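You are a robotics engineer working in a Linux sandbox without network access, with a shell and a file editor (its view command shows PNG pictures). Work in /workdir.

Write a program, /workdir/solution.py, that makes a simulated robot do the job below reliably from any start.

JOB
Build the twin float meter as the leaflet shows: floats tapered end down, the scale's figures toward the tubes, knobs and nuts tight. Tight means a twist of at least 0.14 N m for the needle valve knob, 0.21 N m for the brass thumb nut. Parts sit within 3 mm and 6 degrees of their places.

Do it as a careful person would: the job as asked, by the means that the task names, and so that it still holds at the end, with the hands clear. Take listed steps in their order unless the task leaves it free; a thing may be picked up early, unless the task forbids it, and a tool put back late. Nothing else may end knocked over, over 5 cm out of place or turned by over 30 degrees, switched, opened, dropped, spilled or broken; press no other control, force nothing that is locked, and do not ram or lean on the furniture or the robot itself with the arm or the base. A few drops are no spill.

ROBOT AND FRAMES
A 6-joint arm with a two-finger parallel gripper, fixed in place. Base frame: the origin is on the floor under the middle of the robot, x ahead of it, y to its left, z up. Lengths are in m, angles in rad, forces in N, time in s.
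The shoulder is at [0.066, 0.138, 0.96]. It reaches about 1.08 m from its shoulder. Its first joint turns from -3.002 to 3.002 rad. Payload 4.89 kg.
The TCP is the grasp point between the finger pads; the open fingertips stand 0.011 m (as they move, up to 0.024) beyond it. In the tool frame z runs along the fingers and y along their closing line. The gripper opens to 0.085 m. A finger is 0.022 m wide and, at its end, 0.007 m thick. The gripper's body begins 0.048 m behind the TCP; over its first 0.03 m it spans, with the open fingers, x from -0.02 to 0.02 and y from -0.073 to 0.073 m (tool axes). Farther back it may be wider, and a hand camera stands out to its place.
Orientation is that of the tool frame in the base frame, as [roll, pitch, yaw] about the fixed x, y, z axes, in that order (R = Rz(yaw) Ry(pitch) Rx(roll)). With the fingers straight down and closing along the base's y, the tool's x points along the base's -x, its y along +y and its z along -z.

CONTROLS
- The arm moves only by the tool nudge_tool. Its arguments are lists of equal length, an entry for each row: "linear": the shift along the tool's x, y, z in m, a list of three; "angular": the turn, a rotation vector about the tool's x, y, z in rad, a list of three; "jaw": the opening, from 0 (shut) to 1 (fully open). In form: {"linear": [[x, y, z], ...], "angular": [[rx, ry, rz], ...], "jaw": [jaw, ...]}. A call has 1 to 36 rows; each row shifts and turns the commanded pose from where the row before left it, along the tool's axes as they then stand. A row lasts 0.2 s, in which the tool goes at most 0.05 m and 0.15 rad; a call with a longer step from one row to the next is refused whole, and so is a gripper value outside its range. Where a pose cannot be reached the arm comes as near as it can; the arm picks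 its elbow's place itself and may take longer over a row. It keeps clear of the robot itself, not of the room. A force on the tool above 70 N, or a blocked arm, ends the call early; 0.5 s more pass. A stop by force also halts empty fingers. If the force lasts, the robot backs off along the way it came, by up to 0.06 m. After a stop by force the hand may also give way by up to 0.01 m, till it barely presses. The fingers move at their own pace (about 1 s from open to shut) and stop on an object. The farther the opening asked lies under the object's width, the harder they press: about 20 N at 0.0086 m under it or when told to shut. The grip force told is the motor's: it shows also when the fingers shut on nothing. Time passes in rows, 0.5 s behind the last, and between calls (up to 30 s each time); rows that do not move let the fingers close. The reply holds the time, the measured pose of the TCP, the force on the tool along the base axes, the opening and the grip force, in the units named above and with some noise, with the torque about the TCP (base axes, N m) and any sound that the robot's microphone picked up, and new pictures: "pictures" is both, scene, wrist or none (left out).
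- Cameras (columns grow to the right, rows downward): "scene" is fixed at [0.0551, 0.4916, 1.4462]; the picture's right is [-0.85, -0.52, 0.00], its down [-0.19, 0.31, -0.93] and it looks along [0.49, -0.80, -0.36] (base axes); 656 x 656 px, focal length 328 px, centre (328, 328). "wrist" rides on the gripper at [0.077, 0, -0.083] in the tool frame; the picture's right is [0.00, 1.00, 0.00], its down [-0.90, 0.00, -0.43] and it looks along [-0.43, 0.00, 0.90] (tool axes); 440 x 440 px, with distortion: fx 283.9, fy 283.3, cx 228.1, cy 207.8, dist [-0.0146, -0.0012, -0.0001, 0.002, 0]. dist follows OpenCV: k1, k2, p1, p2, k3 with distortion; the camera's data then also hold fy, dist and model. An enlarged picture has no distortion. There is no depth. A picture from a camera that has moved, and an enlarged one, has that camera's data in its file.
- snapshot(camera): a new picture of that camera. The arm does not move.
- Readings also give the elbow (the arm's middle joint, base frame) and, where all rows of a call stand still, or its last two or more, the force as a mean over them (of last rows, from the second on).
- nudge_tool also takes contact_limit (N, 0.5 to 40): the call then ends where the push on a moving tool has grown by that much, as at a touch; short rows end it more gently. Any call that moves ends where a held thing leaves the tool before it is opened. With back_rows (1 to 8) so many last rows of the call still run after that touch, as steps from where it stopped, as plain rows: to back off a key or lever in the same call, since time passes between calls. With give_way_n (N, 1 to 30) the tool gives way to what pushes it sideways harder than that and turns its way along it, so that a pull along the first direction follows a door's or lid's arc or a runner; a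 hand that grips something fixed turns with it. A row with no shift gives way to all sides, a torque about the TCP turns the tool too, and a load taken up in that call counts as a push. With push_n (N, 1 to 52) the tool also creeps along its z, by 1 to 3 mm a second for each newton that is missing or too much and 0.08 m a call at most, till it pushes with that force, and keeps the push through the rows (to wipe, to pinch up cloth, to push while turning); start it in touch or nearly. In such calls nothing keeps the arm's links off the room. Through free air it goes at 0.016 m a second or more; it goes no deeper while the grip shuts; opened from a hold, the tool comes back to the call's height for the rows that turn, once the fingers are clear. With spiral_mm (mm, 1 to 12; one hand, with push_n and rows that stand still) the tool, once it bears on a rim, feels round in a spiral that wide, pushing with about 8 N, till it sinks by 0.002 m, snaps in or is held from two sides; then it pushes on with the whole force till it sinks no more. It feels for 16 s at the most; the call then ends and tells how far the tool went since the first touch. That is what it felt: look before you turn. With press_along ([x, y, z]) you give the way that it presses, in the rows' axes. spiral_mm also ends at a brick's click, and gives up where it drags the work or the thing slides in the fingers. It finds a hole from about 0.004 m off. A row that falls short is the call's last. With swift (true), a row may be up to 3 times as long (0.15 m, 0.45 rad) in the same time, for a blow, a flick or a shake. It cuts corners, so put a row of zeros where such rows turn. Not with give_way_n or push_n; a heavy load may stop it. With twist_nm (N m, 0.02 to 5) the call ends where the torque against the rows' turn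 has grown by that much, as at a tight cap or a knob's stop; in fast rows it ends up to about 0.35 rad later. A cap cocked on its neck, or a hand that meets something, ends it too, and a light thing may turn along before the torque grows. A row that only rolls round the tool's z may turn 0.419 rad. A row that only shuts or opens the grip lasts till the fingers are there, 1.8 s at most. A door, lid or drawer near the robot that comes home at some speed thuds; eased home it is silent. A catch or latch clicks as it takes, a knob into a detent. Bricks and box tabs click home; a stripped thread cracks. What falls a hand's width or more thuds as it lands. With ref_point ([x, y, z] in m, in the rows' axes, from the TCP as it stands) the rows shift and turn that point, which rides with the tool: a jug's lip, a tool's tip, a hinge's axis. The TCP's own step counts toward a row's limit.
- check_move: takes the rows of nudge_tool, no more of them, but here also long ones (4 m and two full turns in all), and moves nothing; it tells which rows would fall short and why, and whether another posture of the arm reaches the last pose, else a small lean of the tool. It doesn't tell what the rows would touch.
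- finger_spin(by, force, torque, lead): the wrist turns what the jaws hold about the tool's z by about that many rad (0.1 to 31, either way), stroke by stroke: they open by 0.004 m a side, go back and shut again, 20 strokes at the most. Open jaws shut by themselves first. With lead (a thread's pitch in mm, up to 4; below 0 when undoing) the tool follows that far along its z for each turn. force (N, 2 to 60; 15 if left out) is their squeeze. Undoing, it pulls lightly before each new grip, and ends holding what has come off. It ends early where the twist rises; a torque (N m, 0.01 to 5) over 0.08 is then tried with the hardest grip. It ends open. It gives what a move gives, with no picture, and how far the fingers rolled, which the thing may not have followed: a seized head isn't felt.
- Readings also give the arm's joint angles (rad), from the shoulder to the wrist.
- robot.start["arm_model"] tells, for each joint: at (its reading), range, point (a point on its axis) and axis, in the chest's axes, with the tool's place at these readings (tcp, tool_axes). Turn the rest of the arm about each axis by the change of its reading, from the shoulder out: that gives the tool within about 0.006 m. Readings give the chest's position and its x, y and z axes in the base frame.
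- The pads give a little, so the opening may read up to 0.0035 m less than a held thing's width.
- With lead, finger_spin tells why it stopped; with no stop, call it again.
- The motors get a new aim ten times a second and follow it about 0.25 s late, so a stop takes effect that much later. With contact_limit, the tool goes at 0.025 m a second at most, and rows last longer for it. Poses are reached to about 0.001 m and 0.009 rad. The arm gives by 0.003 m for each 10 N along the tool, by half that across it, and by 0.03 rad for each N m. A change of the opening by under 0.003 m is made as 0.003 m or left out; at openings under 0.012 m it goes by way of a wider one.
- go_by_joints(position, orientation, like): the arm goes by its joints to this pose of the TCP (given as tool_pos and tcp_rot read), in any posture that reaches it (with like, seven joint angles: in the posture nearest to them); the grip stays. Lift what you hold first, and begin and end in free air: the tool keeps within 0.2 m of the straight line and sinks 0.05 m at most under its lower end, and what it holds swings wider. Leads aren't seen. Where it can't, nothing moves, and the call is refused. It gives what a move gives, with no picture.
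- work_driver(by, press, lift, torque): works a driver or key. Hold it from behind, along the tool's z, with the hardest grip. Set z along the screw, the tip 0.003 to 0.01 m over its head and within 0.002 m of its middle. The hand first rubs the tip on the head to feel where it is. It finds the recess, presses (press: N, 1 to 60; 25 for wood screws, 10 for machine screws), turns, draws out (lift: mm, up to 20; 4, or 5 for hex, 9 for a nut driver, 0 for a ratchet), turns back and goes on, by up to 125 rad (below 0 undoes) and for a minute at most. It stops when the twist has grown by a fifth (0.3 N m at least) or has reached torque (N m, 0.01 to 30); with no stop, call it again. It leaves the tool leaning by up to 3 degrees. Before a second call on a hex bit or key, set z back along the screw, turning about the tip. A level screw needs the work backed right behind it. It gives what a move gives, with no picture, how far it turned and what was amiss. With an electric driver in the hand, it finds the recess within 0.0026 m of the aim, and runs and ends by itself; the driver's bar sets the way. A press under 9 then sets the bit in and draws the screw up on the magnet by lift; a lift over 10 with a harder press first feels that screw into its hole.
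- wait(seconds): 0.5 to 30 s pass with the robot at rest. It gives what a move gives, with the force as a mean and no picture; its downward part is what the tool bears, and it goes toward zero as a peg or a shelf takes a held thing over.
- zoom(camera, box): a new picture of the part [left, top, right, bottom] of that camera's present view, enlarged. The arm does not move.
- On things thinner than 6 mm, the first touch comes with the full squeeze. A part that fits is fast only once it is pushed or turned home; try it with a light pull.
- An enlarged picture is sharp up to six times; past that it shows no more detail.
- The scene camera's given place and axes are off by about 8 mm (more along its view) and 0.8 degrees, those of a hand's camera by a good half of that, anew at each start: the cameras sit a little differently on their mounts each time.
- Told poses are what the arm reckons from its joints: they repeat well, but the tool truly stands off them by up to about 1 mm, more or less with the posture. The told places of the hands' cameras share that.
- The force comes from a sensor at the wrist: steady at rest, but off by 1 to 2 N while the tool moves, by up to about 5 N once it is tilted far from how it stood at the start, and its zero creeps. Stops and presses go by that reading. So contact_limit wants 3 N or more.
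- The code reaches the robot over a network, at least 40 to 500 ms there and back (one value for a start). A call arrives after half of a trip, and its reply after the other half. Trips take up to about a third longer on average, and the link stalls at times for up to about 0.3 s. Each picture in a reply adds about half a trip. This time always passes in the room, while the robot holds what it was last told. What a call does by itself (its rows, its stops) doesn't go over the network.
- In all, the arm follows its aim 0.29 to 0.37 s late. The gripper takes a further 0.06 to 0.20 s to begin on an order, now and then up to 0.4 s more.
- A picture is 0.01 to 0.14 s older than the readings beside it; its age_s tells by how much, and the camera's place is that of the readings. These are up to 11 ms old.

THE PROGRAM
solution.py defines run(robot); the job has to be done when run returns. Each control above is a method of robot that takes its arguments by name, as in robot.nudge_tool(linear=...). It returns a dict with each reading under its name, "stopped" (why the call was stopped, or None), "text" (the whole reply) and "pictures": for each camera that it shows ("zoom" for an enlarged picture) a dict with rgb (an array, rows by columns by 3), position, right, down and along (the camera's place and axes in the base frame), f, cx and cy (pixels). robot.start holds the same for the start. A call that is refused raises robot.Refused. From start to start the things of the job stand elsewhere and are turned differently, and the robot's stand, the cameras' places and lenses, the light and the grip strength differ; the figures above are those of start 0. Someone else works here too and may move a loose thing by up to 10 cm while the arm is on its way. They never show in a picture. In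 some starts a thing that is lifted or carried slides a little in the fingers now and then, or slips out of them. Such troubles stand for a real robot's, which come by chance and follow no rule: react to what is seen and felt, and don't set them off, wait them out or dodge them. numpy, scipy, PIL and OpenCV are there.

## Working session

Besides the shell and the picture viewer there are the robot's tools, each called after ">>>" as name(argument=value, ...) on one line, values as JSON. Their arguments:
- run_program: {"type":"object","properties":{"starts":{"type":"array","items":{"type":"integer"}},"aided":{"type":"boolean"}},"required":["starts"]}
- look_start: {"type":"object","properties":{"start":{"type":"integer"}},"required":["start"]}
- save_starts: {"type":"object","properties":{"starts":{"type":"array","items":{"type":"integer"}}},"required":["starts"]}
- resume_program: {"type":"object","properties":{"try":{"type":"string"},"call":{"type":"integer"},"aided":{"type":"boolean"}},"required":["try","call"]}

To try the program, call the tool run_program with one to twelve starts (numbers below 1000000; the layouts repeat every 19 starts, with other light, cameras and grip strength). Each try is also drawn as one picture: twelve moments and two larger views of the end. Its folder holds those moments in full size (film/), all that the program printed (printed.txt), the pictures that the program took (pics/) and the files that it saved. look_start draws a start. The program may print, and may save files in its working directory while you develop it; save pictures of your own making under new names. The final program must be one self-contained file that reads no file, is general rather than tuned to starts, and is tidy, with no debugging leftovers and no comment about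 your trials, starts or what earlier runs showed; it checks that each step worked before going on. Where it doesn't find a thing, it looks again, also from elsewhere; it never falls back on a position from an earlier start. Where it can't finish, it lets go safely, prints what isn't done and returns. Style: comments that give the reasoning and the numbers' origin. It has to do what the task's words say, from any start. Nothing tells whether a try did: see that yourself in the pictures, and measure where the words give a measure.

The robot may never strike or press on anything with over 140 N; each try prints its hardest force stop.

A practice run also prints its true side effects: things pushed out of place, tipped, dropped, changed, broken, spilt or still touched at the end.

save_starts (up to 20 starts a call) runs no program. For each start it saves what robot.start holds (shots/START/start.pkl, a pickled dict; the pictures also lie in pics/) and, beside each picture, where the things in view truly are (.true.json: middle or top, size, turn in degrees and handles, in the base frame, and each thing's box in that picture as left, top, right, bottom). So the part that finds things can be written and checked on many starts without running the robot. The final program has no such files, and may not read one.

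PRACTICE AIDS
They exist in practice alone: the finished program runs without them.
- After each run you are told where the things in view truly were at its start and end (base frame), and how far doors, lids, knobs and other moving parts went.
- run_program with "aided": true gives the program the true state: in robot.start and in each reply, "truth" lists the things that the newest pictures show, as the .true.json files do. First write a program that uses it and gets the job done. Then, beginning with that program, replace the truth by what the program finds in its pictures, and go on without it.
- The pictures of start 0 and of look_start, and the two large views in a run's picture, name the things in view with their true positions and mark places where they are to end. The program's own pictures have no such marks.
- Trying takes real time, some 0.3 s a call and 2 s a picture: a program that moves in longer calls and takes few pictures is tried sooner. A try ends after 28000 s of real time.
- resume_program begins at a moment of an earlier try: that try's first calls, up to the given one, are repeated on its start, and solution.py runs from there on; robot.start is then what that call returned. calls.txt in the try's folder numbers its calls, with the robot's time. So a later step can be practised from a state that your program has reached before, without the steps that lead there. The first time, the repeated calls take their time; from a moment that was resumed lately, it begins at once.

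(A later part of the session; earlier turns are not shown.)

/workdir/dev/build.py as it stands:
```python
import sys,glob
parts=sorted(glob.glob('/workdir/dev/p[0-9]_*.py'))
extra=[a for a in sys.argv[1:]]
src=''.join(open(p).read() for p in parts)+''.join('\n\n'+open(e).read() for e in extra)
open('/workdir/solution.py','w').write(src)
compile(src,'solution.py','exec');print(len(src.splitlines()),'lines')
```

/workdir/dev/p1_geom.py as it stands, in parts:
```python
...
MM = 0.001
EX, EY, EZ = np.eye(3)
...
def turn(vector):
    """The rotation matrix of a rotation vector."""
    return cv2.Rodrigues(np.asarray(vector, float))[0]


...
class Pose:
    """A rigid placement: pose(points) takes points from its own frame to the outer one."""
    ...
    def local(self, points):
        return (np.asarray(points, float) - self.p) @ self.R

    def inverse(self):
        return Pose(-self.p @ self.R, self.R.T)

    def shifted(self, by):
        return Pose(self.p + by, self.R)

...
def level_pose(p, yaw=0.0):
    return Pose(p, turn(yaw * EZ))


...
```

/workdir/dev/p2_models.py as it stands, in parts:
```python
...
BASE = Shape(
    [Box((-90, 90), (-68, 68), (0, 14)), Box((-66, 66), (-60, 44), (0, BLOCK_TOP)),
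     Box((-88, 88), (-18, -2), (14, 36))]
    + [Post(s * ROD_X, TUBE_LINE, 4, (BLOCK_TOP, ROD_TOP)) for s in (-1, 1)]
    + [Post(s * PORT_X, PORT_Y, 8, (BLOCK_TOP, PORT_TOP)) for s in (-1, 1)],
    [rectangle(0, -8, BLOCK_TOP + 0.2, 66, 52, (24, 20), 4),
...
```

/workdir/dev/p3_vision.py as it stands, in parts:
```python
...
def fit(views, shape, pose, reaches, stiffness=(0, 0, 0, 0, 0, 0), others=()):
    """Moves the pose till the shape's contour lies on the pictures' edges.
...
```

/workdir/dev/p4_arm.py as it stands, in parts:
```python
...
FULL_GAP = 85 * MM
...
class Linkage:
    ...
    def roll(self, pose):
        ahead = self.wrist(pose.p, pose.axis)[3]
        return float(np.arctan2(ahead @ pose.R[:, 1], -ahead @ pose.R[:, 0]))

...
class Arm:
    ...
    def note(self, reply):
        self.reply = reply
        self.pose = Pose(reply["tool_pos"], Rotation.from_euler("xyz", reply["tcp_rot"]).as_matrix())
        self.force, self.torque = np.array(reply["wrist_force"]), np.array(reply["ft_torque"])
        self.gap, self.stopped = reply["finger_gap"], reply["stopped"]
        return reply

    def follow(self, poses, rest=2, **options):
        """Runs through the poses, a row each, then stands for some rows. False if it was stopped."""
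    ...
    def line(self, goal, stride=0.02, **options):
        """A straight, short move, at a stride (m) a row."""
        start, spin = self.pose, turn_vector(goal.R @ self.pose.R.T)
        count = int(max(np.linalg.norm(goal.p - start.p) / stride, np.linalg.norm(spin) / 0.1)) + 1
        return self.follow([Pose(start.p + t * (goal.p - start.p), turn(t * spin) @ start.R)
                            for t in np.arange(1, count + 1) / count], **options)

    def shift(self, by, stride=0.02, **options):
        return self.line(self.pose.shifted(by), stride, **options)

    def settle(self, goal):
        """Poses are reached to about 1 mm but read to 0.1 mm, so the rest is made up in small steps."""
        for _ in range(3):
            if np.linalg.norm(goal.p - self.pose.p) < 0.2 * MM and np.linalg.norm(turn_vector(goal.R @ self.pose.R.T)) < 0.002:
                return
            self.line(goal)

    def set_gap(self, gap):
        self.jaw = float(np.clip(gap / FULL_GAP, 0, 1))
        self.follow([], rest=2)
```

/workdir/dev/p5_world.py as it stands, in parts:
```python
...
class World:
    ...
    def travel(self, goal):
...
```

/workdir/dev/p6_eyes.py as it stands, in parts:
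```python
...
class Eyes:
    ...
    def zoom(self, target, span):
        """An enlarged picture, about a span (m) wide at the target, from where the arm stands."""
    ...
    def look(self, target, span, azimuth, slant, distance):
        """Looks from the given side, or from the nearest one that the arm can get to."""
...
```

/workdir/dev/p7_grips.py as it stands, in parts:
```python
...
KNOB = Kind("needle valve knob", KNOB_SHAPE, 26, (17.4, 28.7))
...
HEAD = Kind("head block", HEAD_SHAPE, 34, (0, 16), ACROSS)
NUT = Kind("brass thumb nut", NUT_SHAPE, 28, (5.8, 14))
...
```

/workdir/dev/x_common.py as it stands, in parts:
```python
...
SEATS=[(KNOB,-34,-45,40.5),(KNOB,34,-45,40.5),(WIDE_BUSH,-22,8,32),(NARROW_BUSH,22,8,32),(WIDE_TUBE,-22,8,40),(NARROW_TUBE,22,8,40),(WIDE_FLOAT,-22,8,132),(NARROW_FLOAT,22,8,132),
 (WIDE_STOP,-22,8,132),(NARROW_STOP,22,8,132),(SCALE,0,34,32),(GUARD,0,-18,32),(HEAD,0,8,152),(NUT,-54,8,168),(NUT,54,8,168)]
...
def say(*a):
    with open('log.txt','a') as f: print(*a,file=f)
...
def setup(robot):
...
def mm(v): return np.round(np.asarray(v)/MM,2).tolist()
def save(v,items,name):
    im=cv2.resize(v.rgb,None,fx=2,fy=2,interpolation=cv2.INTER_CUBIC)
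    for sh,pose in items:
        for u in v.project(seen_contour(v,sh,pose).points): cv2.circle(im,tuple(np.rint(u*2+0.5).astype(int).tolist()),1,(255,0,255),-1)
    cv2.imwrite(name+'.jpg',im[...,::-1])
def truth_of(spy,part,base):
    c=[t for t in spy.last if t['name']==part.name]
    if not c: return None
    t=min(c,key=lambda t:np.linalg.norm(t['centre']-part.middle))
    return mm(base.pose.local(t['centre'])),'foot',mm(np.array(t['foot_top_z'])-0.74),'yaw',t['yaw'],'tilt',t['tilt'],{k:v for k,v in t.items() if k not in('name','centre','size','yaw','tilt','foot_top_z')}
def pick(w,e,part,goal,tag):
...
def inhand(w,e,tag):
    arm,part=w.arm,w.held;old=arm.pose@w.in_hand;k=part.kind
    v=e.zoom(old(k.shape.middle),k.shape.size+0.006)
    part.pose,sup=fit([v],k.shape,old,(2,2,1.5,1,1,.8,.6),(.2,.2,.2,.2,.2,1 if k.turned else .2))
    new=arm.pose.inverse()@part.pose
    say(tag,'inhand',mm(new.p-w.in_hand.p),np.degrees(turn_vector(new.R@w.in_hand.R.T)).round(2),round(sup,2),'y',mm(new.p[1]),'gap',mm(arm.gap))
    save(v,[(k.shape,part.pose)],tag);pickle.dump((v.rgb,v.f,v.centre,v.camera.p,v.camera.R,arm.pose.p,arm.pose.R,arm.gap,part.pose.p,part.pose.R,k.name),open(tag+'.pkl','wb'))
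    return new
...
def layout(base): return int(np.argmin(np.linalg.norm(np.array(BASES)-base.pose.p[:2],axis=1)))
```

```bash
cd /workdir/runs && cat 010_start13/log.txt; cut -c1-190 010_start16/log.txt | sed -n '6,70p'; cut -c1-330 010_start18/log.txt | sed -n '6,200p' | awk 'NR<16 || NR>45' | head -50
```

```text
calib 0.343718893197431 19
0 [0.0, 0.0, 0.0] [0.0, 0.0, 0.0] [0. 0. 0.]
0 [0.0, 0.0, 0.0] [0.0, 0.0, 0.0] [0. 0. 0.]
0 [0.0, 0.0, 0.0] [0.0, 0.0, 0.0] [0. 0. 0.]
0.2 [-0.2, -0.1, -0.2] [-0.2, -0.1, -0.2] [0. 0. 0.]
0.2 [-0.4, -0.2, -0.4] [-0.4, -0.2, -0.4] [0. 0. 0.]
0.2 [-0.6, -0.3, -0.6] [-0.6, -0.3, -0.6] [0. 0. 0.]
0.2 [-0.8, -0.4, -0.8] [-0.8, -0.4, -0.8] [0. 0. 0.]
0.2 [-0.3, 0.2, -0.4] [-0.3, 0.2, -0.4] [0. 0. 0.]
0.2 [-0.5, 0.1, -0.6] [-0.5, 0.1, -0.6] [0. 0. 0.]
-0.2 [-0.3, 0.2, -0.4] [-0.3, 0.2, -0.4] [0. 0. 0.]
-0.2 [-0.1, 0.3, -0.2] [-0.1, 0.3, -0.2] [0. 0. 0.]
-0.2 [0.1, 0.4, -0.0] [0.1, 0.4, -0.0] [0. 0. 0.]
-0.2 [-0.5, 0.5, -0.5] [-0.4, 0.5, -0.5] [0. 0. 0.]
-0.2 [-0.2, 0.6, -0.3] [-0.2, 0.6, -0.3] [0. 0. 0.]
-0.2 [0.1, -0.3, -0.3] [0.1, -0.3, -0.3] [0. 0. 0.]
0.5 [-0.4, -0.55, -0.8] [-0.4, -0.55, -0.8] [0. 0. 0.]
0.5 [-0.3, 0.0, -0.4] [-0.3, 0.0, -0.4] [0. 0. 0.]
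0.5 [-0.8, -0.25, -0.9] [-0.8, -0.25, -0.9] [0. 0. 0.]
0.5 [-0.2, -0.3, -0.4] [-0.2, -0.3, -0.4] [0. 0. 0.]
-0.5 [0.3, -0.05, 0.1] [0.3, -0.05, 0.1] [0. 0. 0.]
-0.5 [-0.3, 0.1, -0.5] [-0.3, 0.1, -0.5] [0. 0. 0.]
-0.5 [0.2, 0.35, -0.0] [0.2, 0.35, -0.0] [0. 0. 0.]
-0.5 [-0.4, 0.6, -0.5] [-0.3, 0.6, -0.5] [0. 0. 0.]
1 [-0.1, -0.1, -0.6] [-0.1, -0.1, -0.6] [0. 0. 0.]
-1 [-0.3, 0.4, -0.4] [-0.3, 0.5, -0.5] [0. 0. 0.]
1 [0.0, -0.1, -0.8] [0.0, -0.1, -0.8] [0. 0. 0.]
-1 [-0.2, 0.3, -0.5] [-0.2, 0.4, -0.5] [0. 0. 0.]
3 [-0.5, 0.5, -0.7] [-0.5, 0.4, -0.6] [0. 0. 0.]
-3 [-0.5, 0.3, -0.6] [-0.5, 0.3, -0.7] [0. 0. 0.]
3 [-0.4, 0.2, -0.5] [-0.4, 0.1, -0.4] [0. 0. 0.]
-3 [-0.4, 0.2, -0.4] [-0.3, 0.2, -0.5] [0. 0. 0.]
10 [-0.7, 0.2, -0.7] [-0.8, 0.1, -0.7] [0. 0. 0.]
-10 [-0.4, -0.1, -0.1] [-0.4, 0.0, -0.1] [0. 0. 0.]
10 [0.1, 0.5, -0.7] [0.1, 0.4, -0.7] [0. 0. 0.]
-10 [-0.4, 0.4, 0.0] [-0.4, 0.5, -0.1] [0. 0. 0.]
knob_lift inhand [0.09, 0.29, 0.24] [-0.69  0.74  0.  ] 0.85 y 0.61 gap 26.0
knob_hover inhand [0.16, 0.11, 0.27] [-0.73  0.72 -0.  ] 0.8 y 0.43 gap 26.0
   base [-0.06, -0.16, -0.0] -0.02 0.59
above  [-0.21, 0.28, 12.23] F [0.2 0.  0.2] T [0.02 0.04 0.01] roll 0.339 gap 26.0 31.9 t 53.0
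touch stopped in row 5: the force on the tool changed by as much a [-0.21, 0.18, 6.23] F [-0.3  0.2  0.2] T [0.01 0.01 0.  ] roll 0.34 gap 26.0 32.0 t 54.5
turn  [-0.21, 0.08, 6.23] F [0.1 0.1 0.6] T [-0.02  0.01  0.02] roll 0.583 gap 26.0 31.8 t 56.3
   base [-0.29, 0.01, -0.0] 0.05 0.68
   ([-33.8, -46.26, 62.0], 'foot', [47.0, 77.0], 'yaw', -79.0, 'tilt', 0, {})
shut  [-0.21, 0.18, 6.43] F [-0.8 -0.7  0.1] T [0.   0.01 0.  ] roll 0.092 gap 25.7 31.6 t 61.5
turn  [-0.31, 0.18, 6.33] F [0.3 0.4 0.1] T [-0.04  0.08  0.02] roll 0.581 gap 25.7 32.1 t 63.7
   ([-33.8, -46.26, 62.0], 'foot', [47.0, 77.0], 'yaw', -107.0, 'tilt', 0, {})
shut  [0.39, -0.52, 6.53] F [1.4 1.4 0. ] T [ 0.02 -0.05  0.01] roll 0.088 gap 25.7 31.8 t 69.0
turn  [-0.01, -0.72, 6.43] F [0.2 0.  0.1] T [-0.02  0.09  0.  ] roll 0.589 gap 25.7 31.7 t 71.3
   ([-33.8, -46.26, 62.0], 'foot', [47.0, 77.0], 'yaw', -136.0, 'tilt', 0, {})
shut  [-0.11, 0.18, 6.63] F [-1.2 -1.2  0.1] T [-0.02  0.04 -0.01] roll 0.087 gap 26.0 31.7 t 76.6
turn  [-0.31, 0.08, 6.53] F [ 0.  -0.1 -0.2] T [0.01 0.02 0.01] roll 0.589 gap 26.0 31.3 t 78.9
   base [0.0, 0.06, -0.0] 0.05 0.69
   ([-33.8, -46.26, 62.0], 'foot', [47.0, 77.0], 'yaw', -165.0, 'tilt', 0, {})
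shut  [0.49, 0.08, 5.73] F [-2.3 -2.   0.3] T [0.04 0.03 0.  ] roll 0.092 gap 26.0 31.7 t 84.2
turn  [0.09, -0.02, 5.63] F [-1.7 -3.4  0.1] T [-0.17  0.26  0.03] roll 0.586 gap 26.0 32.2 t 86.3
   ([-33.8, -46.26, 62.0], 'foot', [47.0, 77.0], 'yaw', 167.0, 'tilt', 0, {})
shut  [0.39, -0.62, 6.63] F [1.  0.6 0.1] T [ 0.06 -0.02 -0.03] roll 0.085 gap 25.7 31.2 t 91.8
turn  [-0.01, -0.62, 6.53] F [-0.2  0.  -0.3] T [0.   0.02 0.  ] roll 0.585 gap 25.7 32.0 t 94.2
   ([-33.8, -46.26, 62.0], 'foot', [47.0, 77.0], 'yaw', 138.0, 'tilt', 0, {})
shut  [0.29, 0.08, 5.73] F [-0.6 -0.2  0. ] T [ 0.02 -0.06  0.01] roll 0.093 gap 25.7 31.7 t 99.3
turn  [0.19, -0.02, 5.63] F [-0.2  0.3  0. ] T [-0.05  0.   -0.02] roll 0.589 gap 25.7 31.9 t 101.4
   base [-0.15, 0.06, -0.0] 0.02 0.71
   ([-33.8, -46.26, 62.0], 'foot', [47.0, 77.0], 'yaw', 110.0, 'tilt', 0, {})
shut  [-0.11, 0.18, 7.03] F [1.1 0.9 0.3] T [ 0.01 -0.04  0.  ] roll 0.087 gap 26.0 31.7 t 106.9
turn  [-0.11, 0.08, 6.93] F [ 0.  -0.2 -0.3] T [0.04 0.   0.01] roll 0.589 gap 26.0 31.6 t 109.2
   ([-33.8, -46.26, 62.0], 'foot', [47.0, 77.0], 'yaw', 81.0, 'tilt', 0, {})
shut  [-0.01, 0.28, 5.83] F [0.  0.2 0.3] T [-0.04 -0.02  0.  ] roll 0.098 gap 26.0 32.2 t 114.5
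turn  [-0.21, 0.18, 5.73] F [ 0.2 -0.7 -0.1] T [-0.06  0.29 -0.02] roll 0.585 gap 26.0 32.1 t 116.6
   ([-33.8, -46.26, 61.0], 'foot', [46.0, 76.0], 'yaw', 53.0, 'tilt', 0, {})
shut  [-0.11, 0.28, 5.83] F [0.4 0.2 0. ] T [ 0.01  0.01 -0.01] roll 0.093 gap 25.7 31.4 t 121.8
turn  [-0.21, 0.28, 5.83] F [ 0.1  0.  -0.2] T [0.01 0.04 0.  ] roll 0.582 gap 25.7 31.8 t 123.9
   base [-0.2, 0.19, -0.0] 0.05 0.67
   ([-33.8, -46.26, 61.0], 'foot', [46.0, 76.0], 'yaw', 25.0, 'tilt', 0, {})
shut  [0.49, -0.22, 6.93] F [1.7 1.  0.2] T [0.03 0.   0.01] roll 0.086 gap 25.7 31.3 t 129.6
turn  [0.19, -0.52, 6.83] F [-0.3 -0.2  0. ] T [ 0.03  0.01 -0.01] roll 0.582 gap 25.7 31.5 t 131.9
   ([-33.8, -46.26, 61.0], 'foot', [46.0, 76.0], 'yaw', -4.0, 'tilt', 0, {})
shut  [0.09, 0.48, 6.03] F [1.3 0.4 0.3] T [0.05 0.04 0.  ] roll 0.093 gap 26.0 32.3 t 137.2
turn  [0.09, 0.48, 5.93] F [1.1 0.1 0.2] T [-0.01  0.13  0.01] roll 0.585 gap 26.0 31.2 t 139.3
   ([-33.8, -46.26, 61.0], 'foot', [46.0, 76.0], 'yaw', -32.0, 'tilt', 0, {})
shut  [0.29, -0.62, 6.73] F [1.2 0.5 0.1] T [0. 0. 0.] roll 0.09 gap 26.0 32.0 t 144.4
turn  [-0.01, -0.72, 6.63] F [-1.1  0.8  0.1] T [ 0.07 -0.37  0.02] roll 0.588 gap 26.0 32.1 t 146.5
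   base [-0.11, 0.29, -0.0] 0.05 0.64
   ([-33.8, -46.26, 61.0], 'foot', [46.0, 76.0], 'yaw', -60.0, 'tilt', 0, {})
shut  [0.09, 0.18, 5.93] F [1.  0.  0.1] T [ 0.06  0.07 -0.02] roll 0.088 gap 25.7 32.1 t 152.2
turn  [-0.01, 0.18, 5.83] F [-0.2 -0.1  0.1] T [ 0.03 -0.02  0.01] roll 0.588 gap 25.7 32.0 t 154.5
   ([-33.8, -46.26, 61.0], 'foot', [46.0, 76.0], 'yaw', -89.0, 'tilt', 0, {})
shut  [-0.11, 0.28, 7.03] F [ 0.2 -0.1 -0.1] T [-0.02  0.06  0.01] roll 0.093 gap 25.7 32.1 t 160.0
turn  [-0.11, 0.28, 6.93] F [ 0.2 -0.1  0.1] T [ 0.04  0.04 -0.01] roll 0.588 gap 25.7 31.9 t 162.2
   ([-33.8, -46.26, 61.0], 'foot', [46.0, 76.0], 'yaw', -117.0, 'tilt', 0, {})
shut  [0.29, -0.22, 5.23] F [1.2 0.9 0.9] T [ 0.02 -0.06 -0.01] roll 0.087 gap 26.0 31.8 t 167.7
turn  [-0.11, -0.22, 5.13] F [-0.2 -0.4 -0.1] T [0.07 0.01 0.  ] roll 0.592 gap 26.0 31.6 t 170.0
   base [-0.22, 0.3, -0.0] 0.05 0.66
   ([-33.8, -46.26, 61.0], 'foot', [46.0, 76.0], 'yaw', -146.0, 'tilt', 0, {})
shut  [0.29, -0.12, 6.43] F [0.8 0.8 0.3] T [ 0.   -0.04  0.  ] roll 0.092 gap 26.0 31.7 t 175.5
turn  [0.09, -0.22, 6.33] F [-0.4  0.   0.1] T [ 0.   -0.01 -0.01] roll 0.589 gap 26.0 31.9 t 177.6
   ([-33.8, -46.26, 61.0], 'foot', [46.0, 76.0], 'yaw', -175.0, 'tilt', 0, {})
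shut  [0.19, -0.02, 6.43] F [0.7 0.4 0. ] T [ 0.02 -0.03 -0.01] roll 0.09 gap 25.7 31.8 t 182.9
turn  [-0.01, -0.12, 6.33] F [-1.6 -0.2  0.9] T [-0.03  0.08 -0.02] roll 0.585 gap 25.7 32.3 t 185.0
   ([-33.8, -46.26, 61.0], 'foot', [46.0, 76.0], 'yaw', 157.0, 'tilt', 0, {})
shut  [0.19, -0.12, 6.43] F [ 0.5  0.5 -0.1] T [ 0.04 -0.06 -0.01] roll 0.096 gap 25.7 31.6 t 190.2
knob_lift inhand [0.66, -0.41, 0.14] [0.22 0.7  0.  ] 0.88 y -0.23 gap 26.0
knob_hover inhand [0.42, -0.65, -0.29] [0.15 0.53 0.  ] 0.81 y -0.47 gap 26.0
   base [-0.3, -0.07, -0.0] -0.01 0.77
above  [-0.42, -0.77, 12.28] F [0.2 0.2 0. ] T [-0.04  0.03  0.  ] roll 0.261 gap 26.0 26.8 t 56.6
touch stopped in row 5: the force on the tool changed by as much a [-0.72, -0.07, 6.88] F [0.1 0.2 0.5] T [-0.02  0.03  0.03] roll 0.25 gap 26.0 26.9 t 58.4
spin  [-0.52, -0.07, 6.88] F [ 0.2 -0.3  0.2] T [0.04 0.03 0.01] roll 0.45 gap 38.8 0.1 t 63.8
    ['fingers rolled: 0.209', 'strokes: 1']
   base [-0.1, 0.02, -0.0] 0.08 0.81
   ([-33.53, -45.03, 62.0], 'foot', [47.0, 77.0], 'yaw', -146.0, 'tilt', 0, {})
spin  [-0.52, 0.03, 7.38] F [-0.1  0.  -0.5] T [ 0.01 -0.02  0.  ] roll 0.506 gap 38.4 0.0 t 73.0
    ['fingers rolled: 0.454', 'strokes: 1']
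   ([-33.53, -45.03, 62.0], 'foot', [47.0, 77.0], 'yaw', -172.0, 'tilt', 0, {})
spin  [-0.22, -0.57, 7.48] F [0.2 0.3 0.1] T [-0.05  0.03  0.  ] roll 0.496 gap 38.4 0.0 t 81.7
    ['fingers rolled: 0.454', 'strokes: 1']
   ([-33.53, -45.03, 62.0], 'foot', [47.0, 77.0], 'yaw', 163.0, 'tilt', 0, {})
spin  [-1.32, -0.47, 7.38] F [0.4 0.4 0. ] T [-0.04  0.06  0.  ] roll 0.503 gap 38.4 0.1 t 170.7
    ['fingers rolled: 0.454', 'strokes: 1']
   base [-0.41, 0.08, -0.0] 0.03 0.88
   ([-33.53, -45.03, 61.0], 'foot', [46.0, 76.0], 'yaw', -94.0, 'tilt', 0, {})
spin  [-0.42, -0.37, 7.68] F [ 0.5 -0.3  0.1] T [0.05 0.06 0.01] roll 0.495 gap 38.4 0.0 t 179.8
    ['fingers rolled: 0.454', 'strokes: 1']
   ([-33.53, -45.03, 61.0], 'foot', [46.0, 76.0], 'yaw', -119.0, 'tilt', 0, {})
spin  [-0.42, -0.37, 7.58] F [ 0.2  0.1 -0.5] T [0.   0.02 0.  ] roll 0.507 gap 38.4 0.2 t 188.6
    ['fingers rolled: 0.454', 'strokes: 1']
   ([-33.53, -45.03, 61.0], 'foot', [46.0, 76.0], 'yaw', -145.0, 'tilt', 0, {})
spin  [-0.52, -0.37, 7.68] F [ 0.1 -0.2  0.2] T [0.03 0.   0.01] roll 0.496 gap 38.4 0.0 t 197.6
    ['fingers rolled: 0.454', 'strokes: 1']
   base [-0.14, 0.12, -0.0] 0.05 0.83
   ([-33.53, -45.03, 61.0], 'foot', [46.0, 76.0], 'yaw', -171.0, 'tilt', 0, {})
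spin  [-0.52, -0.37, 7.78] F [ 0.  -0.2 -0.2] T [ 0.03 -0.01  0.01] roll 0.497 gap 38.4 0.0 t 206.8
    ['fingers rolled: 0.454', 'strokes: 1']
   ([-33.53, -45.03, 61.0], 'foot', [46.0, 76.0], 'yaw', 164.0, 'tilt', 0, {})
spin  [-0.42, -0.37, 7.88] F [ 0.1  0.4 -0.5] T [-0.05  0.02  0.  ] roll 0.507 gap 38.4 0.1 t 215.8
    ['fingers rolled: 0.454', 'strokes: 1']
   ([-33.53, -45.03, 61.0], 'foot', [46.0, 76.0], 'yaw', 138.0, 'tilt', 0, {})
spin  [-0.22, -0.77, 7.98] F [ 0.2 -0.3  0.3] T [0.06 0.02 0.01] roll 0.498 gap 38.4 0.0 t 224.6
    ['fingers rolled: 0.454', 'strokes: 1']
   base [0.0, 0.1, -0.0] 0.04 0.86
   ([-33.53, -45.03, 61.0], 'foot', [46.0, 76.0], 'yaw', 112.0, 'tilt', 0, {})
spin  [-0.52, 0.13, 8.18] F [0.  0.1 0. ] T [0.   0.   0.01] roll 0.501 gap 38.4 0.1 t 234.0
    ['fingers rolled: 0.454', 'strokes: 1']
   ([-33.53, -45.03, 61.0], 'foot', [46.0, 76.0], 'yaw', 87.0, 'tilt', 0, {})
spin  [-0.12, -0.87, 7.88] F [0.  0.2 0.3] T [-0.01  0.   -0.01] roll 0.5 gap 38.4 0.1 t 242.8
    ['fingers rolled: 0.454', 'strokes: 1']
   ([-33.53, -45.03, 61.0], 'foot', [46.0, 76.0], 'yaw', 61.0, 'tilt', 0, {})
spin  [-0.52, -0.07, 7.88] F [-0.1  0.2  0.6] T [-0.02 -0.02  0.  ] roll 0.496 gap 38.4 0.0 t 251.5
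    ['fingers rolled: 0.454', 'strokes: 1']
   base [-0.26, -0.18, -0.0] 0.04 0.84
   ([-33.53, -45.03, 61.0], 'foot', [46.0, 76.0], 'yaw', 35.0, 'tilt', 0, {})
   base [-0.25, 0.06, -0.0] 0.01 0.8
```

```bash
cd /workdir && python3 - <<'E'
p='/workdir/dev/p4_arm.py';s=open(p).read()
a=s.index('    def settle(');b=s.index('    def set_gap')
s=s[:a]+'''    def settle(self, goal):
        """Goes exactly to a pose close by, from above.

        The arm ignores steps under about 1 mm, but ends a step of 3 mm within 0.2 mm.
        """
        for _ in range(3):
            if np.linalg.norm(goal.p - self.pose.p) < 0.25 * MM and np.abs(goal.R - self.pose.R).max() < 0.003:
                return
            self.follow([goal.shifted(3 * MM * EZ)] * 2 + [goal])

'''+s[b:]
open(p,'w').write(s)
E
cat > dev/x1.py <<'E'
def run(robot):
  spy,w,e,base=setup(robot);arm=w.arm;L=layout(base)
  steps={16:[0],18:[2,3,4,5,6,7,8,9,10,11,12,13],13:[1,2,3,4,5,6,7,8,9,10,11,12,14]}[L]
  for n in steps:
    kind,x,y,z=SEATS[n];tag=f'{n:02d}';say('=====',kind.name)
    part=[t for t in w.things if getattr(t,'kind',0) is kind and t.tilt<3][0]
    if kind is KNOB: z=46.5
    goal=base.pose@Pose(np.array([x,y,z])*MM)
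    grip,rel,leave=pick(w,e,part,goal,tag)
    up={HEAD:0.032,NUT:0.016,KNOB:0.003}.get(kind,0.010)
    w.travel(leave.pose.shifted((up+0.012)*EZ));ih=inhand(w,e,tag+'_hover')
    def lookbase():
        v=e.zoom(base.pose([0,-0.01,0.04]),0.2);bp,sup=fit([v],BASE,base.pose,(2,1.5,1,1,.8),(0,0,1e3,1e4,1e4,0),[(t.shape,t.pose) for t in w.things if t is part or getattr(t,'mounted',0)]);say('   base',mm(bp.p-base.pose.p),round(np.degrees(bp.yaw-base.pose.yaw),2),round(sup,2));save(v,[(BASE,bp)],tag+'_base');return bp
    goal=lookbase()@Pose(np.array([x,y,z])*MM)
    if kind.turned:
        P=leave.pose@ih;at=leave.pose.shifted(goal.p-P.p)
    else:
        g2=min((goal,goal@level_pose((0,0,0),np.pi)),key=lambda g:np.abs(g.R-(leave.pose@ih).R).max());at=g2@ih.inverse()
    def st(tag): say(tag,(arm.stopped or '')[:60],mm(arm.pose.p-at.p),'F',arm.force.round(1),'T',arm.torque.round(3),'roll',round(arm.linkage.roll(arm.pose),3),'gap',mm(arm.gap),arm.reply['grip_force'],'t',arm.reply['clock'],[l for l in arm.reply['text'].split('\n') if 'sound' in l or 'click' in l or 'thud' in l])
    arm.settle(at.shifted((up+0.003)*EZ));st('above')
    fl='float'==kind.name[-5:]
    arm.line(at.shifted((0 if fl else -0.005)*EZ),0.003,contact_limit=5);st('touch')
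    v=e.zoom(arm.pose(ih.p),0.06);save(v,[],tag+'_touch');say('  ',truth_of(spy,part,base))
    if kind in(KNOB,NUT):
        R0=arm.pose.R;p0=np.r_[at.p[:2],arm.pose.p[2]];h=0.3 if kind is KNOB else 1.2;k=2 if kind is KNOB else 6
        arm.line(Pose(p0,R0@turn(h*EZ)));st('first');part.pose=arm.pose@ih
        if L==16: arm.set_gap(leave.gap);arm.shift(-0.004*EZ)
        g=(kind.width+0.007)/FULL_GAP
        for i in range(32 if kind is KNOB else 30):
            J=[g,g]+[g]*k+[g,0]+[0]*k+[0,0];A=[0,0]+[-2*h/k]*k+[0,0]+[2*h/k]*k+[0,0];N=3 if kind is KNOB else 1
            arm.note(spy.nudge_tool(linear=[[0,0,0]]*len(J)*N,angular=[[0,0,a] for a in A]*N,jaw=J*N,twist_nm=0.25));st('stroke');stop=arm.stopped
            if stop: say(arm.reply['text'])
            v=e.zoom(part.middle,0.06);tr=truth_of(spy,part,base);say('  ',tr)
            if stop or abs(arm.torque[2])>0.1: break
            if tr and i%2==1:
                dz=tr[2][0]*MM+0.74-part.pose.p[2]
                if abs(dz)>0.0009: arm.set_gap(leave.gap);arm.shift(dz*EZ);part.pose=part.pose.shifted(dz*EZ)
        save(v,[],tag+'_tight')
    elif not fl:
        for q in range(3):
            arm.shift(-0.002*EZ,0.001,rest=3);st('push')
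            if arm.force[2]>12: break
        v=e.zoom(arm.pose(ih.p),0.06);say('  ',truth_of(spy,part,base))
        arm.shift(arm.force[2]*0.0003*EZ);st('ease')
    part.pose=arm.pose@ih
    arm.set_gap(leave.gap);st('open');w.held=None;part.mounted=True
    arm.shift(0.04*EZ);st('away');v=e.zoom(part.middle,0.12);save(v,[],tag+'_end');tr=truth_of(spy,part,base);say('  END',tr)
    if tr: part.pose=Pose(np.r_[goal.p[:2],0.74+tr[2][0]*MM],goal.R)
    if n==2 and tr:
        d=tr[2][0]-32
        for j in (3,4,5,6,7,8,9,12,13,14): SEATS[j]=SEATS[j][:3]+(SEATS[j][3]+d,)
  for az in(0,1,-1):
    v=e.look(base.pose([0,0,0.1]),0.25,base.pose.yaw-np.pi/2+az,0.8,0.38);save(v,[],f'final{az}')
  for t in spy.last: say(t['name'],mm(base.pose.local(t['centre'])),t['foot_top_z'],t['tilt'])
E
python3 dev/build.py dev/x_common.py dev/x1.py
```

```text
1179 lines
```

>>> run_program(starts=[13,16,18], aided=true)

```text
start 13: the program ran to its end; ended at 1232 s after 485 calls; force stops 0; side effects: none; picture: runs/011_start13/film.png
truly, at the start (base frame, m): wide tube bush middle [0.749, -0.28, 0.753], turned 145.0 degrees; wide sight tube middle [0.797, -0.187, 0.794], turned 0.0 degrees; wide float middle [0.867, -0.156, 0.755], turned -4.0 degrees; wide float stop middle [0.741, -0.375, 0.754], turned 110.0 degrees; narrow tube bush middle [0.95, -0.209, 0.749], turned 42.0 degrees; narrow sight tube middle [0.788, -0.313, 0.794], turned -147.0 degrees; narrow float stop middle [0.652, -0.222, 0.754], turned 137.0 degrees; scale plate middle [0.496, -0.688, 0.796], turned -135.0 degrees; splash guard middle [0.456, -0.648, 0.796], turned -135.0 degrees; head block middle [0.437, -0.586, 0.752], turned -160.0 degrees; needle valve knob middle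 [0.217, -0.58, 0.755], turned -22.0 degrees; brass thumb nut middle [0.434, -0.759, 0.751], turned 23.0 degrees; needle valve knob middle [0.358, -0.486, 0.755], turned -52.0 degrees; brass thumb nut middle [0.558, -0.616, 0.751], turned 113.0 degrees; frame parts tray middle [0.422, -0.614, 0.75], turned -135.0 degrees; float meter base middle [0.633, -0.442, 0.832], turned -135.0 degrees
truly, at the end (base frame, m): wide tube bush middle [0.654, -0.432, 0.781], turned 175.0 degrees; wide sight tube middle [0.653, -0.432, 0.83], turned -106.0 degrees; wide float middle [0.654, -0.432, 0.791], turned -110.0 degrees; wide float stop middle [0.654, -0.432, 0.882], turned 19.0 degrees; narrow tube bush middle [0.623, -0.463, 0.781], turned -164.0 degrees; narrow sight tube middle [0.623, -0.463, 0.83], turned 126.0 degrees; narrow float middle [0.622, -0.463, 0.791], turned 64.0 degrees; narrow float stop middle [0.623, -0.463, 0.882], turned -15.0 degrees; scale plate middle [0.692, -0.5, 0.764], turned -136.0 degrees; splash guard middle [0.62, -0.429, 0.816], turned -135.0 degrees; head block middle [0.638, -0.448, 0.903], turned 45.0 degrees; needle valve knob middle [0.578, -0.435, 0.804], turned -28.0 degrees; brass thumb nut middle [0.6, -0.486, 0.914], turned 43.0 degrees; needle valve knob middle [0.358, -0.486, 0.755], turned -52.0 degrees; brass thumb nut middle [0.558, -0.616, 0.751], turned 113.0 degrees; tube parts tray middle [0.776, -0.221, 0.748], turned -147.0 degrees

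start 16: the program ran to its end; ended at 302 s after 96 calls; force stops 0; side effects: none; picture: runs/011_start16/film.png
truly, at the start (base frame, m): wide tube bush middle [0.638, -0.103, 0.753], turned -120.0 degrees; wide sight tube middle [0.571, -0.145, 0.794], turned -88.0 degrees; wide float middle [0.741, 0.012, 0.751], turned 3.0 degrees; wide float stop middle [0.677, -0.244, 0.754], turned -41.0 degrees; narrow tube bush middle [0.672, -0.166, 0.753], turned 105.0 degrees; narrow sight tube middle [0.74, -0.255, 0.794], turned -134.0 degrees; narrow float middle [0.837, -0.159, 0.755], turned -10.0 degrees; narrow float stop middle [0.684, -0.3, 0.754], turned 96.0 degrees; scale plate middle [0.407, -0.637, 0.796], turned -138.0 degrees; splash guard middle [0.37, -0.595, 0.796], turned -138.0 degrees; head block middle [0.281, -0.557, 0.752], turned 26.0 degrees; needle valve knob middle [0.392, -0.492, 0.759], turned -68.0 degrees; needle valve knob middle [0.278, -0.373, 0.755], turned 174.0 degrees; brass thumb nut middle [0.255, -0.484, 0.751], turned 19.0 degrees; float meter base middle [0.562, -0.371, 0.832], turned -135.0 degrees
truly, at the end (base frame, m): wide tube bush middle [0.638, -0.103, 0.753], turned -120.0 degrees; wide sight tube middle [0.571, -0.145, 0.794], turned -88.0 degrees; wide float middle [0.741, 0.012, 0.751], turned 3.0 degrees; wide float stop middle [0.677, -0.244, 0.754], turned -41.0 degrees; narrow tube bush middle [0.672, -0.166, 0.753], turned 105.0 degrees; narrow sight tube middle [0.74, -0.255, 0.794], turned -134.0 degrees; narrow float stop middle [0.684, -0.3, 0.754], turned 96.0 degrees; scale plate middle [0.407, -0.637, 0.796], turned -138.0 degrees; splash guard middle [0.37, -0.595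, 0.796], turned -138.0 degrees; head block middle [0.281, -0.557, 0.752], turned 26.0 degrees; needle valve knob middle [0.554, -0.315, 0.796], turned -65.0 degrees; brass thumb nut middle [0.299, -0.659, 0.751], turned 153.0 degrees; needle valve knob middle [0.278, -0.373, 0.755], turned 174.0 degrees; brass thumb nut middle [0.255, -0.484, 0.751], turned 19.0 degrees; tube parts tray middle [0.708, -0.167, 0.748], turned -134.0 degrees; float meter base middle [0.562, -0.371, 0.832], turned -135.0 degrees

start 18: the program crashed; ended at 30 s after 14 calls; force stops 0; side effects: none; picture: runs/011_start18/film.png
truly, at the start (base frame, m): wide tube bush middle [0.685, -0.358, 0.753], turned 140.0 degrees; wide sight tube middle [0.768, -0.306, 0.794], turned 25.0 degrees; wide float middle [0.631, -0.24, 0.755], turned -168.0 degrees; wide float stop middle [0.674, -0.051, 0.75], turned 90.0 degrees; narrow tube bush middle [0.753, -0.164, 0.753], turned 154.0 degrees; narrow sight tube middle [0.735, -0.342, 0.794], turned -140.0 degrees; narrow float middle [0.55, -0.182, 0.751], turned 158.0 degrees; narrow float stop middle [0.691, -0.172, 0.754], turned 41.0 degrees; scale plate middle [0.415, -0.658, 0.796], turned -135.0 degrees; splash guard middle [0.375, -0.619, 0.796], turned -135.0 degrees; head block middle [0.329, -0.572, 0.752], turned -135.0 degrees; needle valve knob middle [0.249, -0.509, 0.759], turned -153.0 degrees; brass thumb nut middle [0.193, -0.578, 0.751], turned -4.0 degrees; needle valve knob middle [0.3, -0.421, 0.755], turned -71.0 degrees; brass thumb nut middle [0.455, -0.545, 0.751], turned -92.0 degrees; float meter base middle [0.562, -0.442, 0.832], turned -135.0 degrees
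truly, at the end (base frame, m): wide tube bush middle [0.685, -0.358, 0.753], turned 140.0 degrees; wide sight tube middle [0.768, -0.306, 0.794], turned 25.0 degrees; wide float middle [0.631, -0.24, 0.755], turned -168.0 degrees; wide float stop middle [0.674, -0.051, 0.75], turned 90.0 degrees; narrow tube bush middle [0.753, -0.164, 0.753], turned 154.0 degrees; narrow sight tube middle [0.735, -0.342, 0.794], turned -140.0 degrees; narrow float middle [0.55, -0.182, 0.751], turned 158.0 degrees; narrow float stop middle [0.691, -0.172, 0.754], turned 41.0 degrees; scale plate middle [0.415, -0.658, 0.796], turned -135.0 degrees; splash guard middle [0.375, -0.619, 0.796], turned -135.0 degrees; head block middle [0.329, -0.572, 0.752], turned -135.0 degrees; needle valve knob middle [0.249, -0.509, 0.759], turned -153.0 degrees; brass thumb nut middle [0.193, -0.578, 0.751], turned -4.0 degrees; needle valve knob middle [0.3, -0.421, 0.755], turned -71.0 degrees; brass thumb nut middle [0.455, -0.545, 0.751], turned -92.0 degrees; float meter base middle [0.562, -0.442, 0.832], turned -135.0 degrees
Traceback (most recent call last):
  File "solution.py", line 1128, in run
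    steps={16:[0],18:[2,3,4,5,6,7,8,9,10,11,12,13],13:[1,2,3,4,5,6,7,8,9,10,11,12,14]}[L]
          ~~~~~~~~~~~~~~~~~~~~~~~~~~~~~~~~~~~~~~~~~~~~~~~~~~~~~~~~~~~~~~~~~~~~~~~~~~~~^^^
KeyError: 7
```

```bash
cd /workdir/runs && cut -c1-170 011_start16/log.txt | sed -n '9,200p' | awk 'NR<10 || (NR%8<2)'| head -40; tail -32 011_start16/log.txt | cut -c1-250 | head -20;  cut -c1-170 011_start18/log.txt | grep -v '^away\|^lift\|^down\|^open\|^ease' | head -150
```

```text
   base [-0.12, 0.36, -0.0] 0.03 0.46
above  [0.36, 0.01, 5.73] F [ 0.1  0.  -0.2] T [0.02 0.02 0.  ] roll 0.34 gap 26.0 31.3 t 55.5 []
touch stopped in row 4: the force on the tool changed by as much a [0.06, -0.09, 0.03] F [ 0.7 -0.4  0.5] T [0.01 0.05 0.  ] roll 0.34 gap 26.0 31.8 t 57.0 []
   ([-33.82, -46.19, 62.0], 'foot', [47.0, 77.0], 'yaw', -65.0, 'tilt', 0, {})
first  [-0.04, -0.09, -0.07] F [ 0.  -0.1  0. ] T [ 0.01 -0.02 -0.01] roll 0.63 gap 26.0 31.8 t 58.9 []
stroke  [-0.14, -0.29, -4.07] F [ 0.   0.1 -0.3] T [-0.01  0.01 -0.02] roll 0.636 gap 25.7 31.4 t 71.1 []
   ([-33.82, -46.19, 62.0], 'foot', [47.0, 77.0], 'yaw', 175.0, 'tilt', 0, {})
stroke  [-0.24, -0.29, -3.87] F [0.  0.1 0.1] T [ 0.    0.03 -0.03] roll 0.633 gap 26.0 31.7 t 81.2 []
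   ([-33.82, -46.19, 61.0], 'foot', [46.0, 76.0], 'yaw', 72.0, 'tilt', 0, {})
stroke  [-0.44, 0.01, -3.57] F [-0.1  0.   0. ] T [ 0.02 -0.02 -0.02] roll 0.635 gap 25.7 32.1 t 121.1 []
   ([-33.82, -46.19, 60.0], 'foot', [45.0, 75.0], 'yaw', 18.0, 'tilt', 0, {})
stroke  [-0.34, -0.09, -5.27] F [-0.2 -0.2  0.2] T [ 0.05 -0.03  0.  ] roll 0.634 gap 26.0 31.9 t 163.4 []
   ([-33.82, -46.19, 59.0], 'foot', [44.0, 74.0], 'yaw', -35.0, 'tilt', 0, {})
stroke  [-0.04, -0.09, -6.17] F [-0.1 -0.2 -0.1] T [ 0.05  0.01 -0.01] roll 0.632 gap 25.7 32.0 t 206.7 []
   ([-33.82, -46.19, 58.0], 'foot', [43.0, 73.0], 'yaw', -89.0, 'tilt', 0, {})
stroke  [-0.14, 0.01, -7.87] F [ 0.  -0.8  0.2] T [ 0.09  0.02 -0.02] roll 0.631 gap 25.7 31.3 t 251.7 []
   ([-33.82, -46.19, 57.0], 'foot', [42.0, 72.0], 'yaw', -143.0, 'tilt', 0, {})
open  [-0.24, 0.01, -8.97] F [-0.2 -0.2 -0.1] T [ 0.01 -0.03  0.02] roll 0.631 gap 37.6 0.1 t 286.0 []
away  [-0.24, 0.21, 30.43] F [-0.2 -0.2 -0.2] T [ 0.01 -0.03 -0.01] roll 0.631 gap 37.6 0.0 t 287.7 []
narrow sight tube [-207.87, 42.7, 54.0] [0.744, 0.844] 0
narrow float [-344.34, 43.24, 15.0] [0.744, 0.767] 0
needle valve knob [202.54, -200.05, 15.0] [0.74, 0.77] 0
brass thumb nut [297.22, -137.71, 11.0] [0.744, 0.759] 0
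   ([-33.82, -46.19, 58.0], 'foot', [43.0, 73.0], 'yaw', 167.0, 'tilt', 0, {})
stroke  [0.06, 0.01, -7.27] F [ 0.1 -0.5  0.4] T [0.07 0.01 0.01] roll 0.633 gap 25.7 31.9 t 229.4 []
   ([-33.82, -46.19, 57.0], 'foot', [42.0, 72.0], 'yaw', 64.0, 'tilt', 0, {})
stroke  [-0.14, 0.01, -7.87] F [-0.2 -0.7  0.2] T [ 0.07 -0.02  0.  ] roll 0.632 gap 26.0 31.4 t 242.0 []
   ([-33.82, -46.19, 57.0], 'foot', [42.0, 72.0], 'yaw', -39.0, 'tilt', 0, {})
stroke  [-0.14, 0.01, -7.87] F [ 0.  -0.8  0.2] T [ 0.09  0.02 -0.02] roll 0.631 gap 25.7 31.3 t 251.7 []
   ([-33.82, -46.19, 57.0], 'foot', [42.0, 72.0], 'yaw', -143.0, 'tilt', 0, {})
stroke  [-0.14, 0.01, -7.87] F [ 0.  -0.1  0.1] T [0.03 0.02 0.02] roll 0.632 gap 25.7 32.1 t 262.0 []
   ([-33.82, -46.19, 57.0], 'foot', [42.0, 72.0], 'yaw', 114.0, 'tilt', 0, {})
stroke  [-0.14, 0.01, -7.87] F [-0.2 -0.1  0.1] T [-0.01 -0.04 -0.01] roll 0.63 gap 26.0 31.4 t 272.1 []
   ([-33.82, -46.19, 56.0], 'foot', [41.0, 71.0], 'yaw', 11.0, 'tilt', 0, {})
stroke  [-0.24, 0.01, -8.97] F [ 0.5 -0.3  0.1] T [-0.02  0.07  0.38] roll 0.622 gap 25.7 32.1 t 284.5 []
   ([-33.82, -46.19, 56.0], 'foot', [41.0, 71.0], 'yaw', -65.0, 'tilt', 0, {})
open  [-0.24, 0.01, -8.97] F [-0.2 -0.2 -0.1] T [ 0.01 -0.03  0.02] roll 0.631 gap 37.6 0.1 t 286.0 []
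away  [-0.24, 0.21, 30.43] F [-0.2 -0.2 -0.2] T [ 0.01 -0.03 -0.01] roll 0.631 gap 37.6 0.0 t 287.7 []
  END ([-33.82, -46.19, 56.0], 'foot', [41.0, 71.0], 'yaw', -65.0, 'tilt', 0, {})
wide tube bush [-243.01, -136.95, 13.0] [0.744, 0.762] 0
wide sight tube [-165.91, -154.54, 54.0] [0.744, 0.844] 0
wide float [-397.15, -145.62, 11.0] [0.74, 0.763] 0
wide float stop [-171.04, -9.59, 14.0] [0.744, 0.764] 0
calib 0.2390900195790196 19
```

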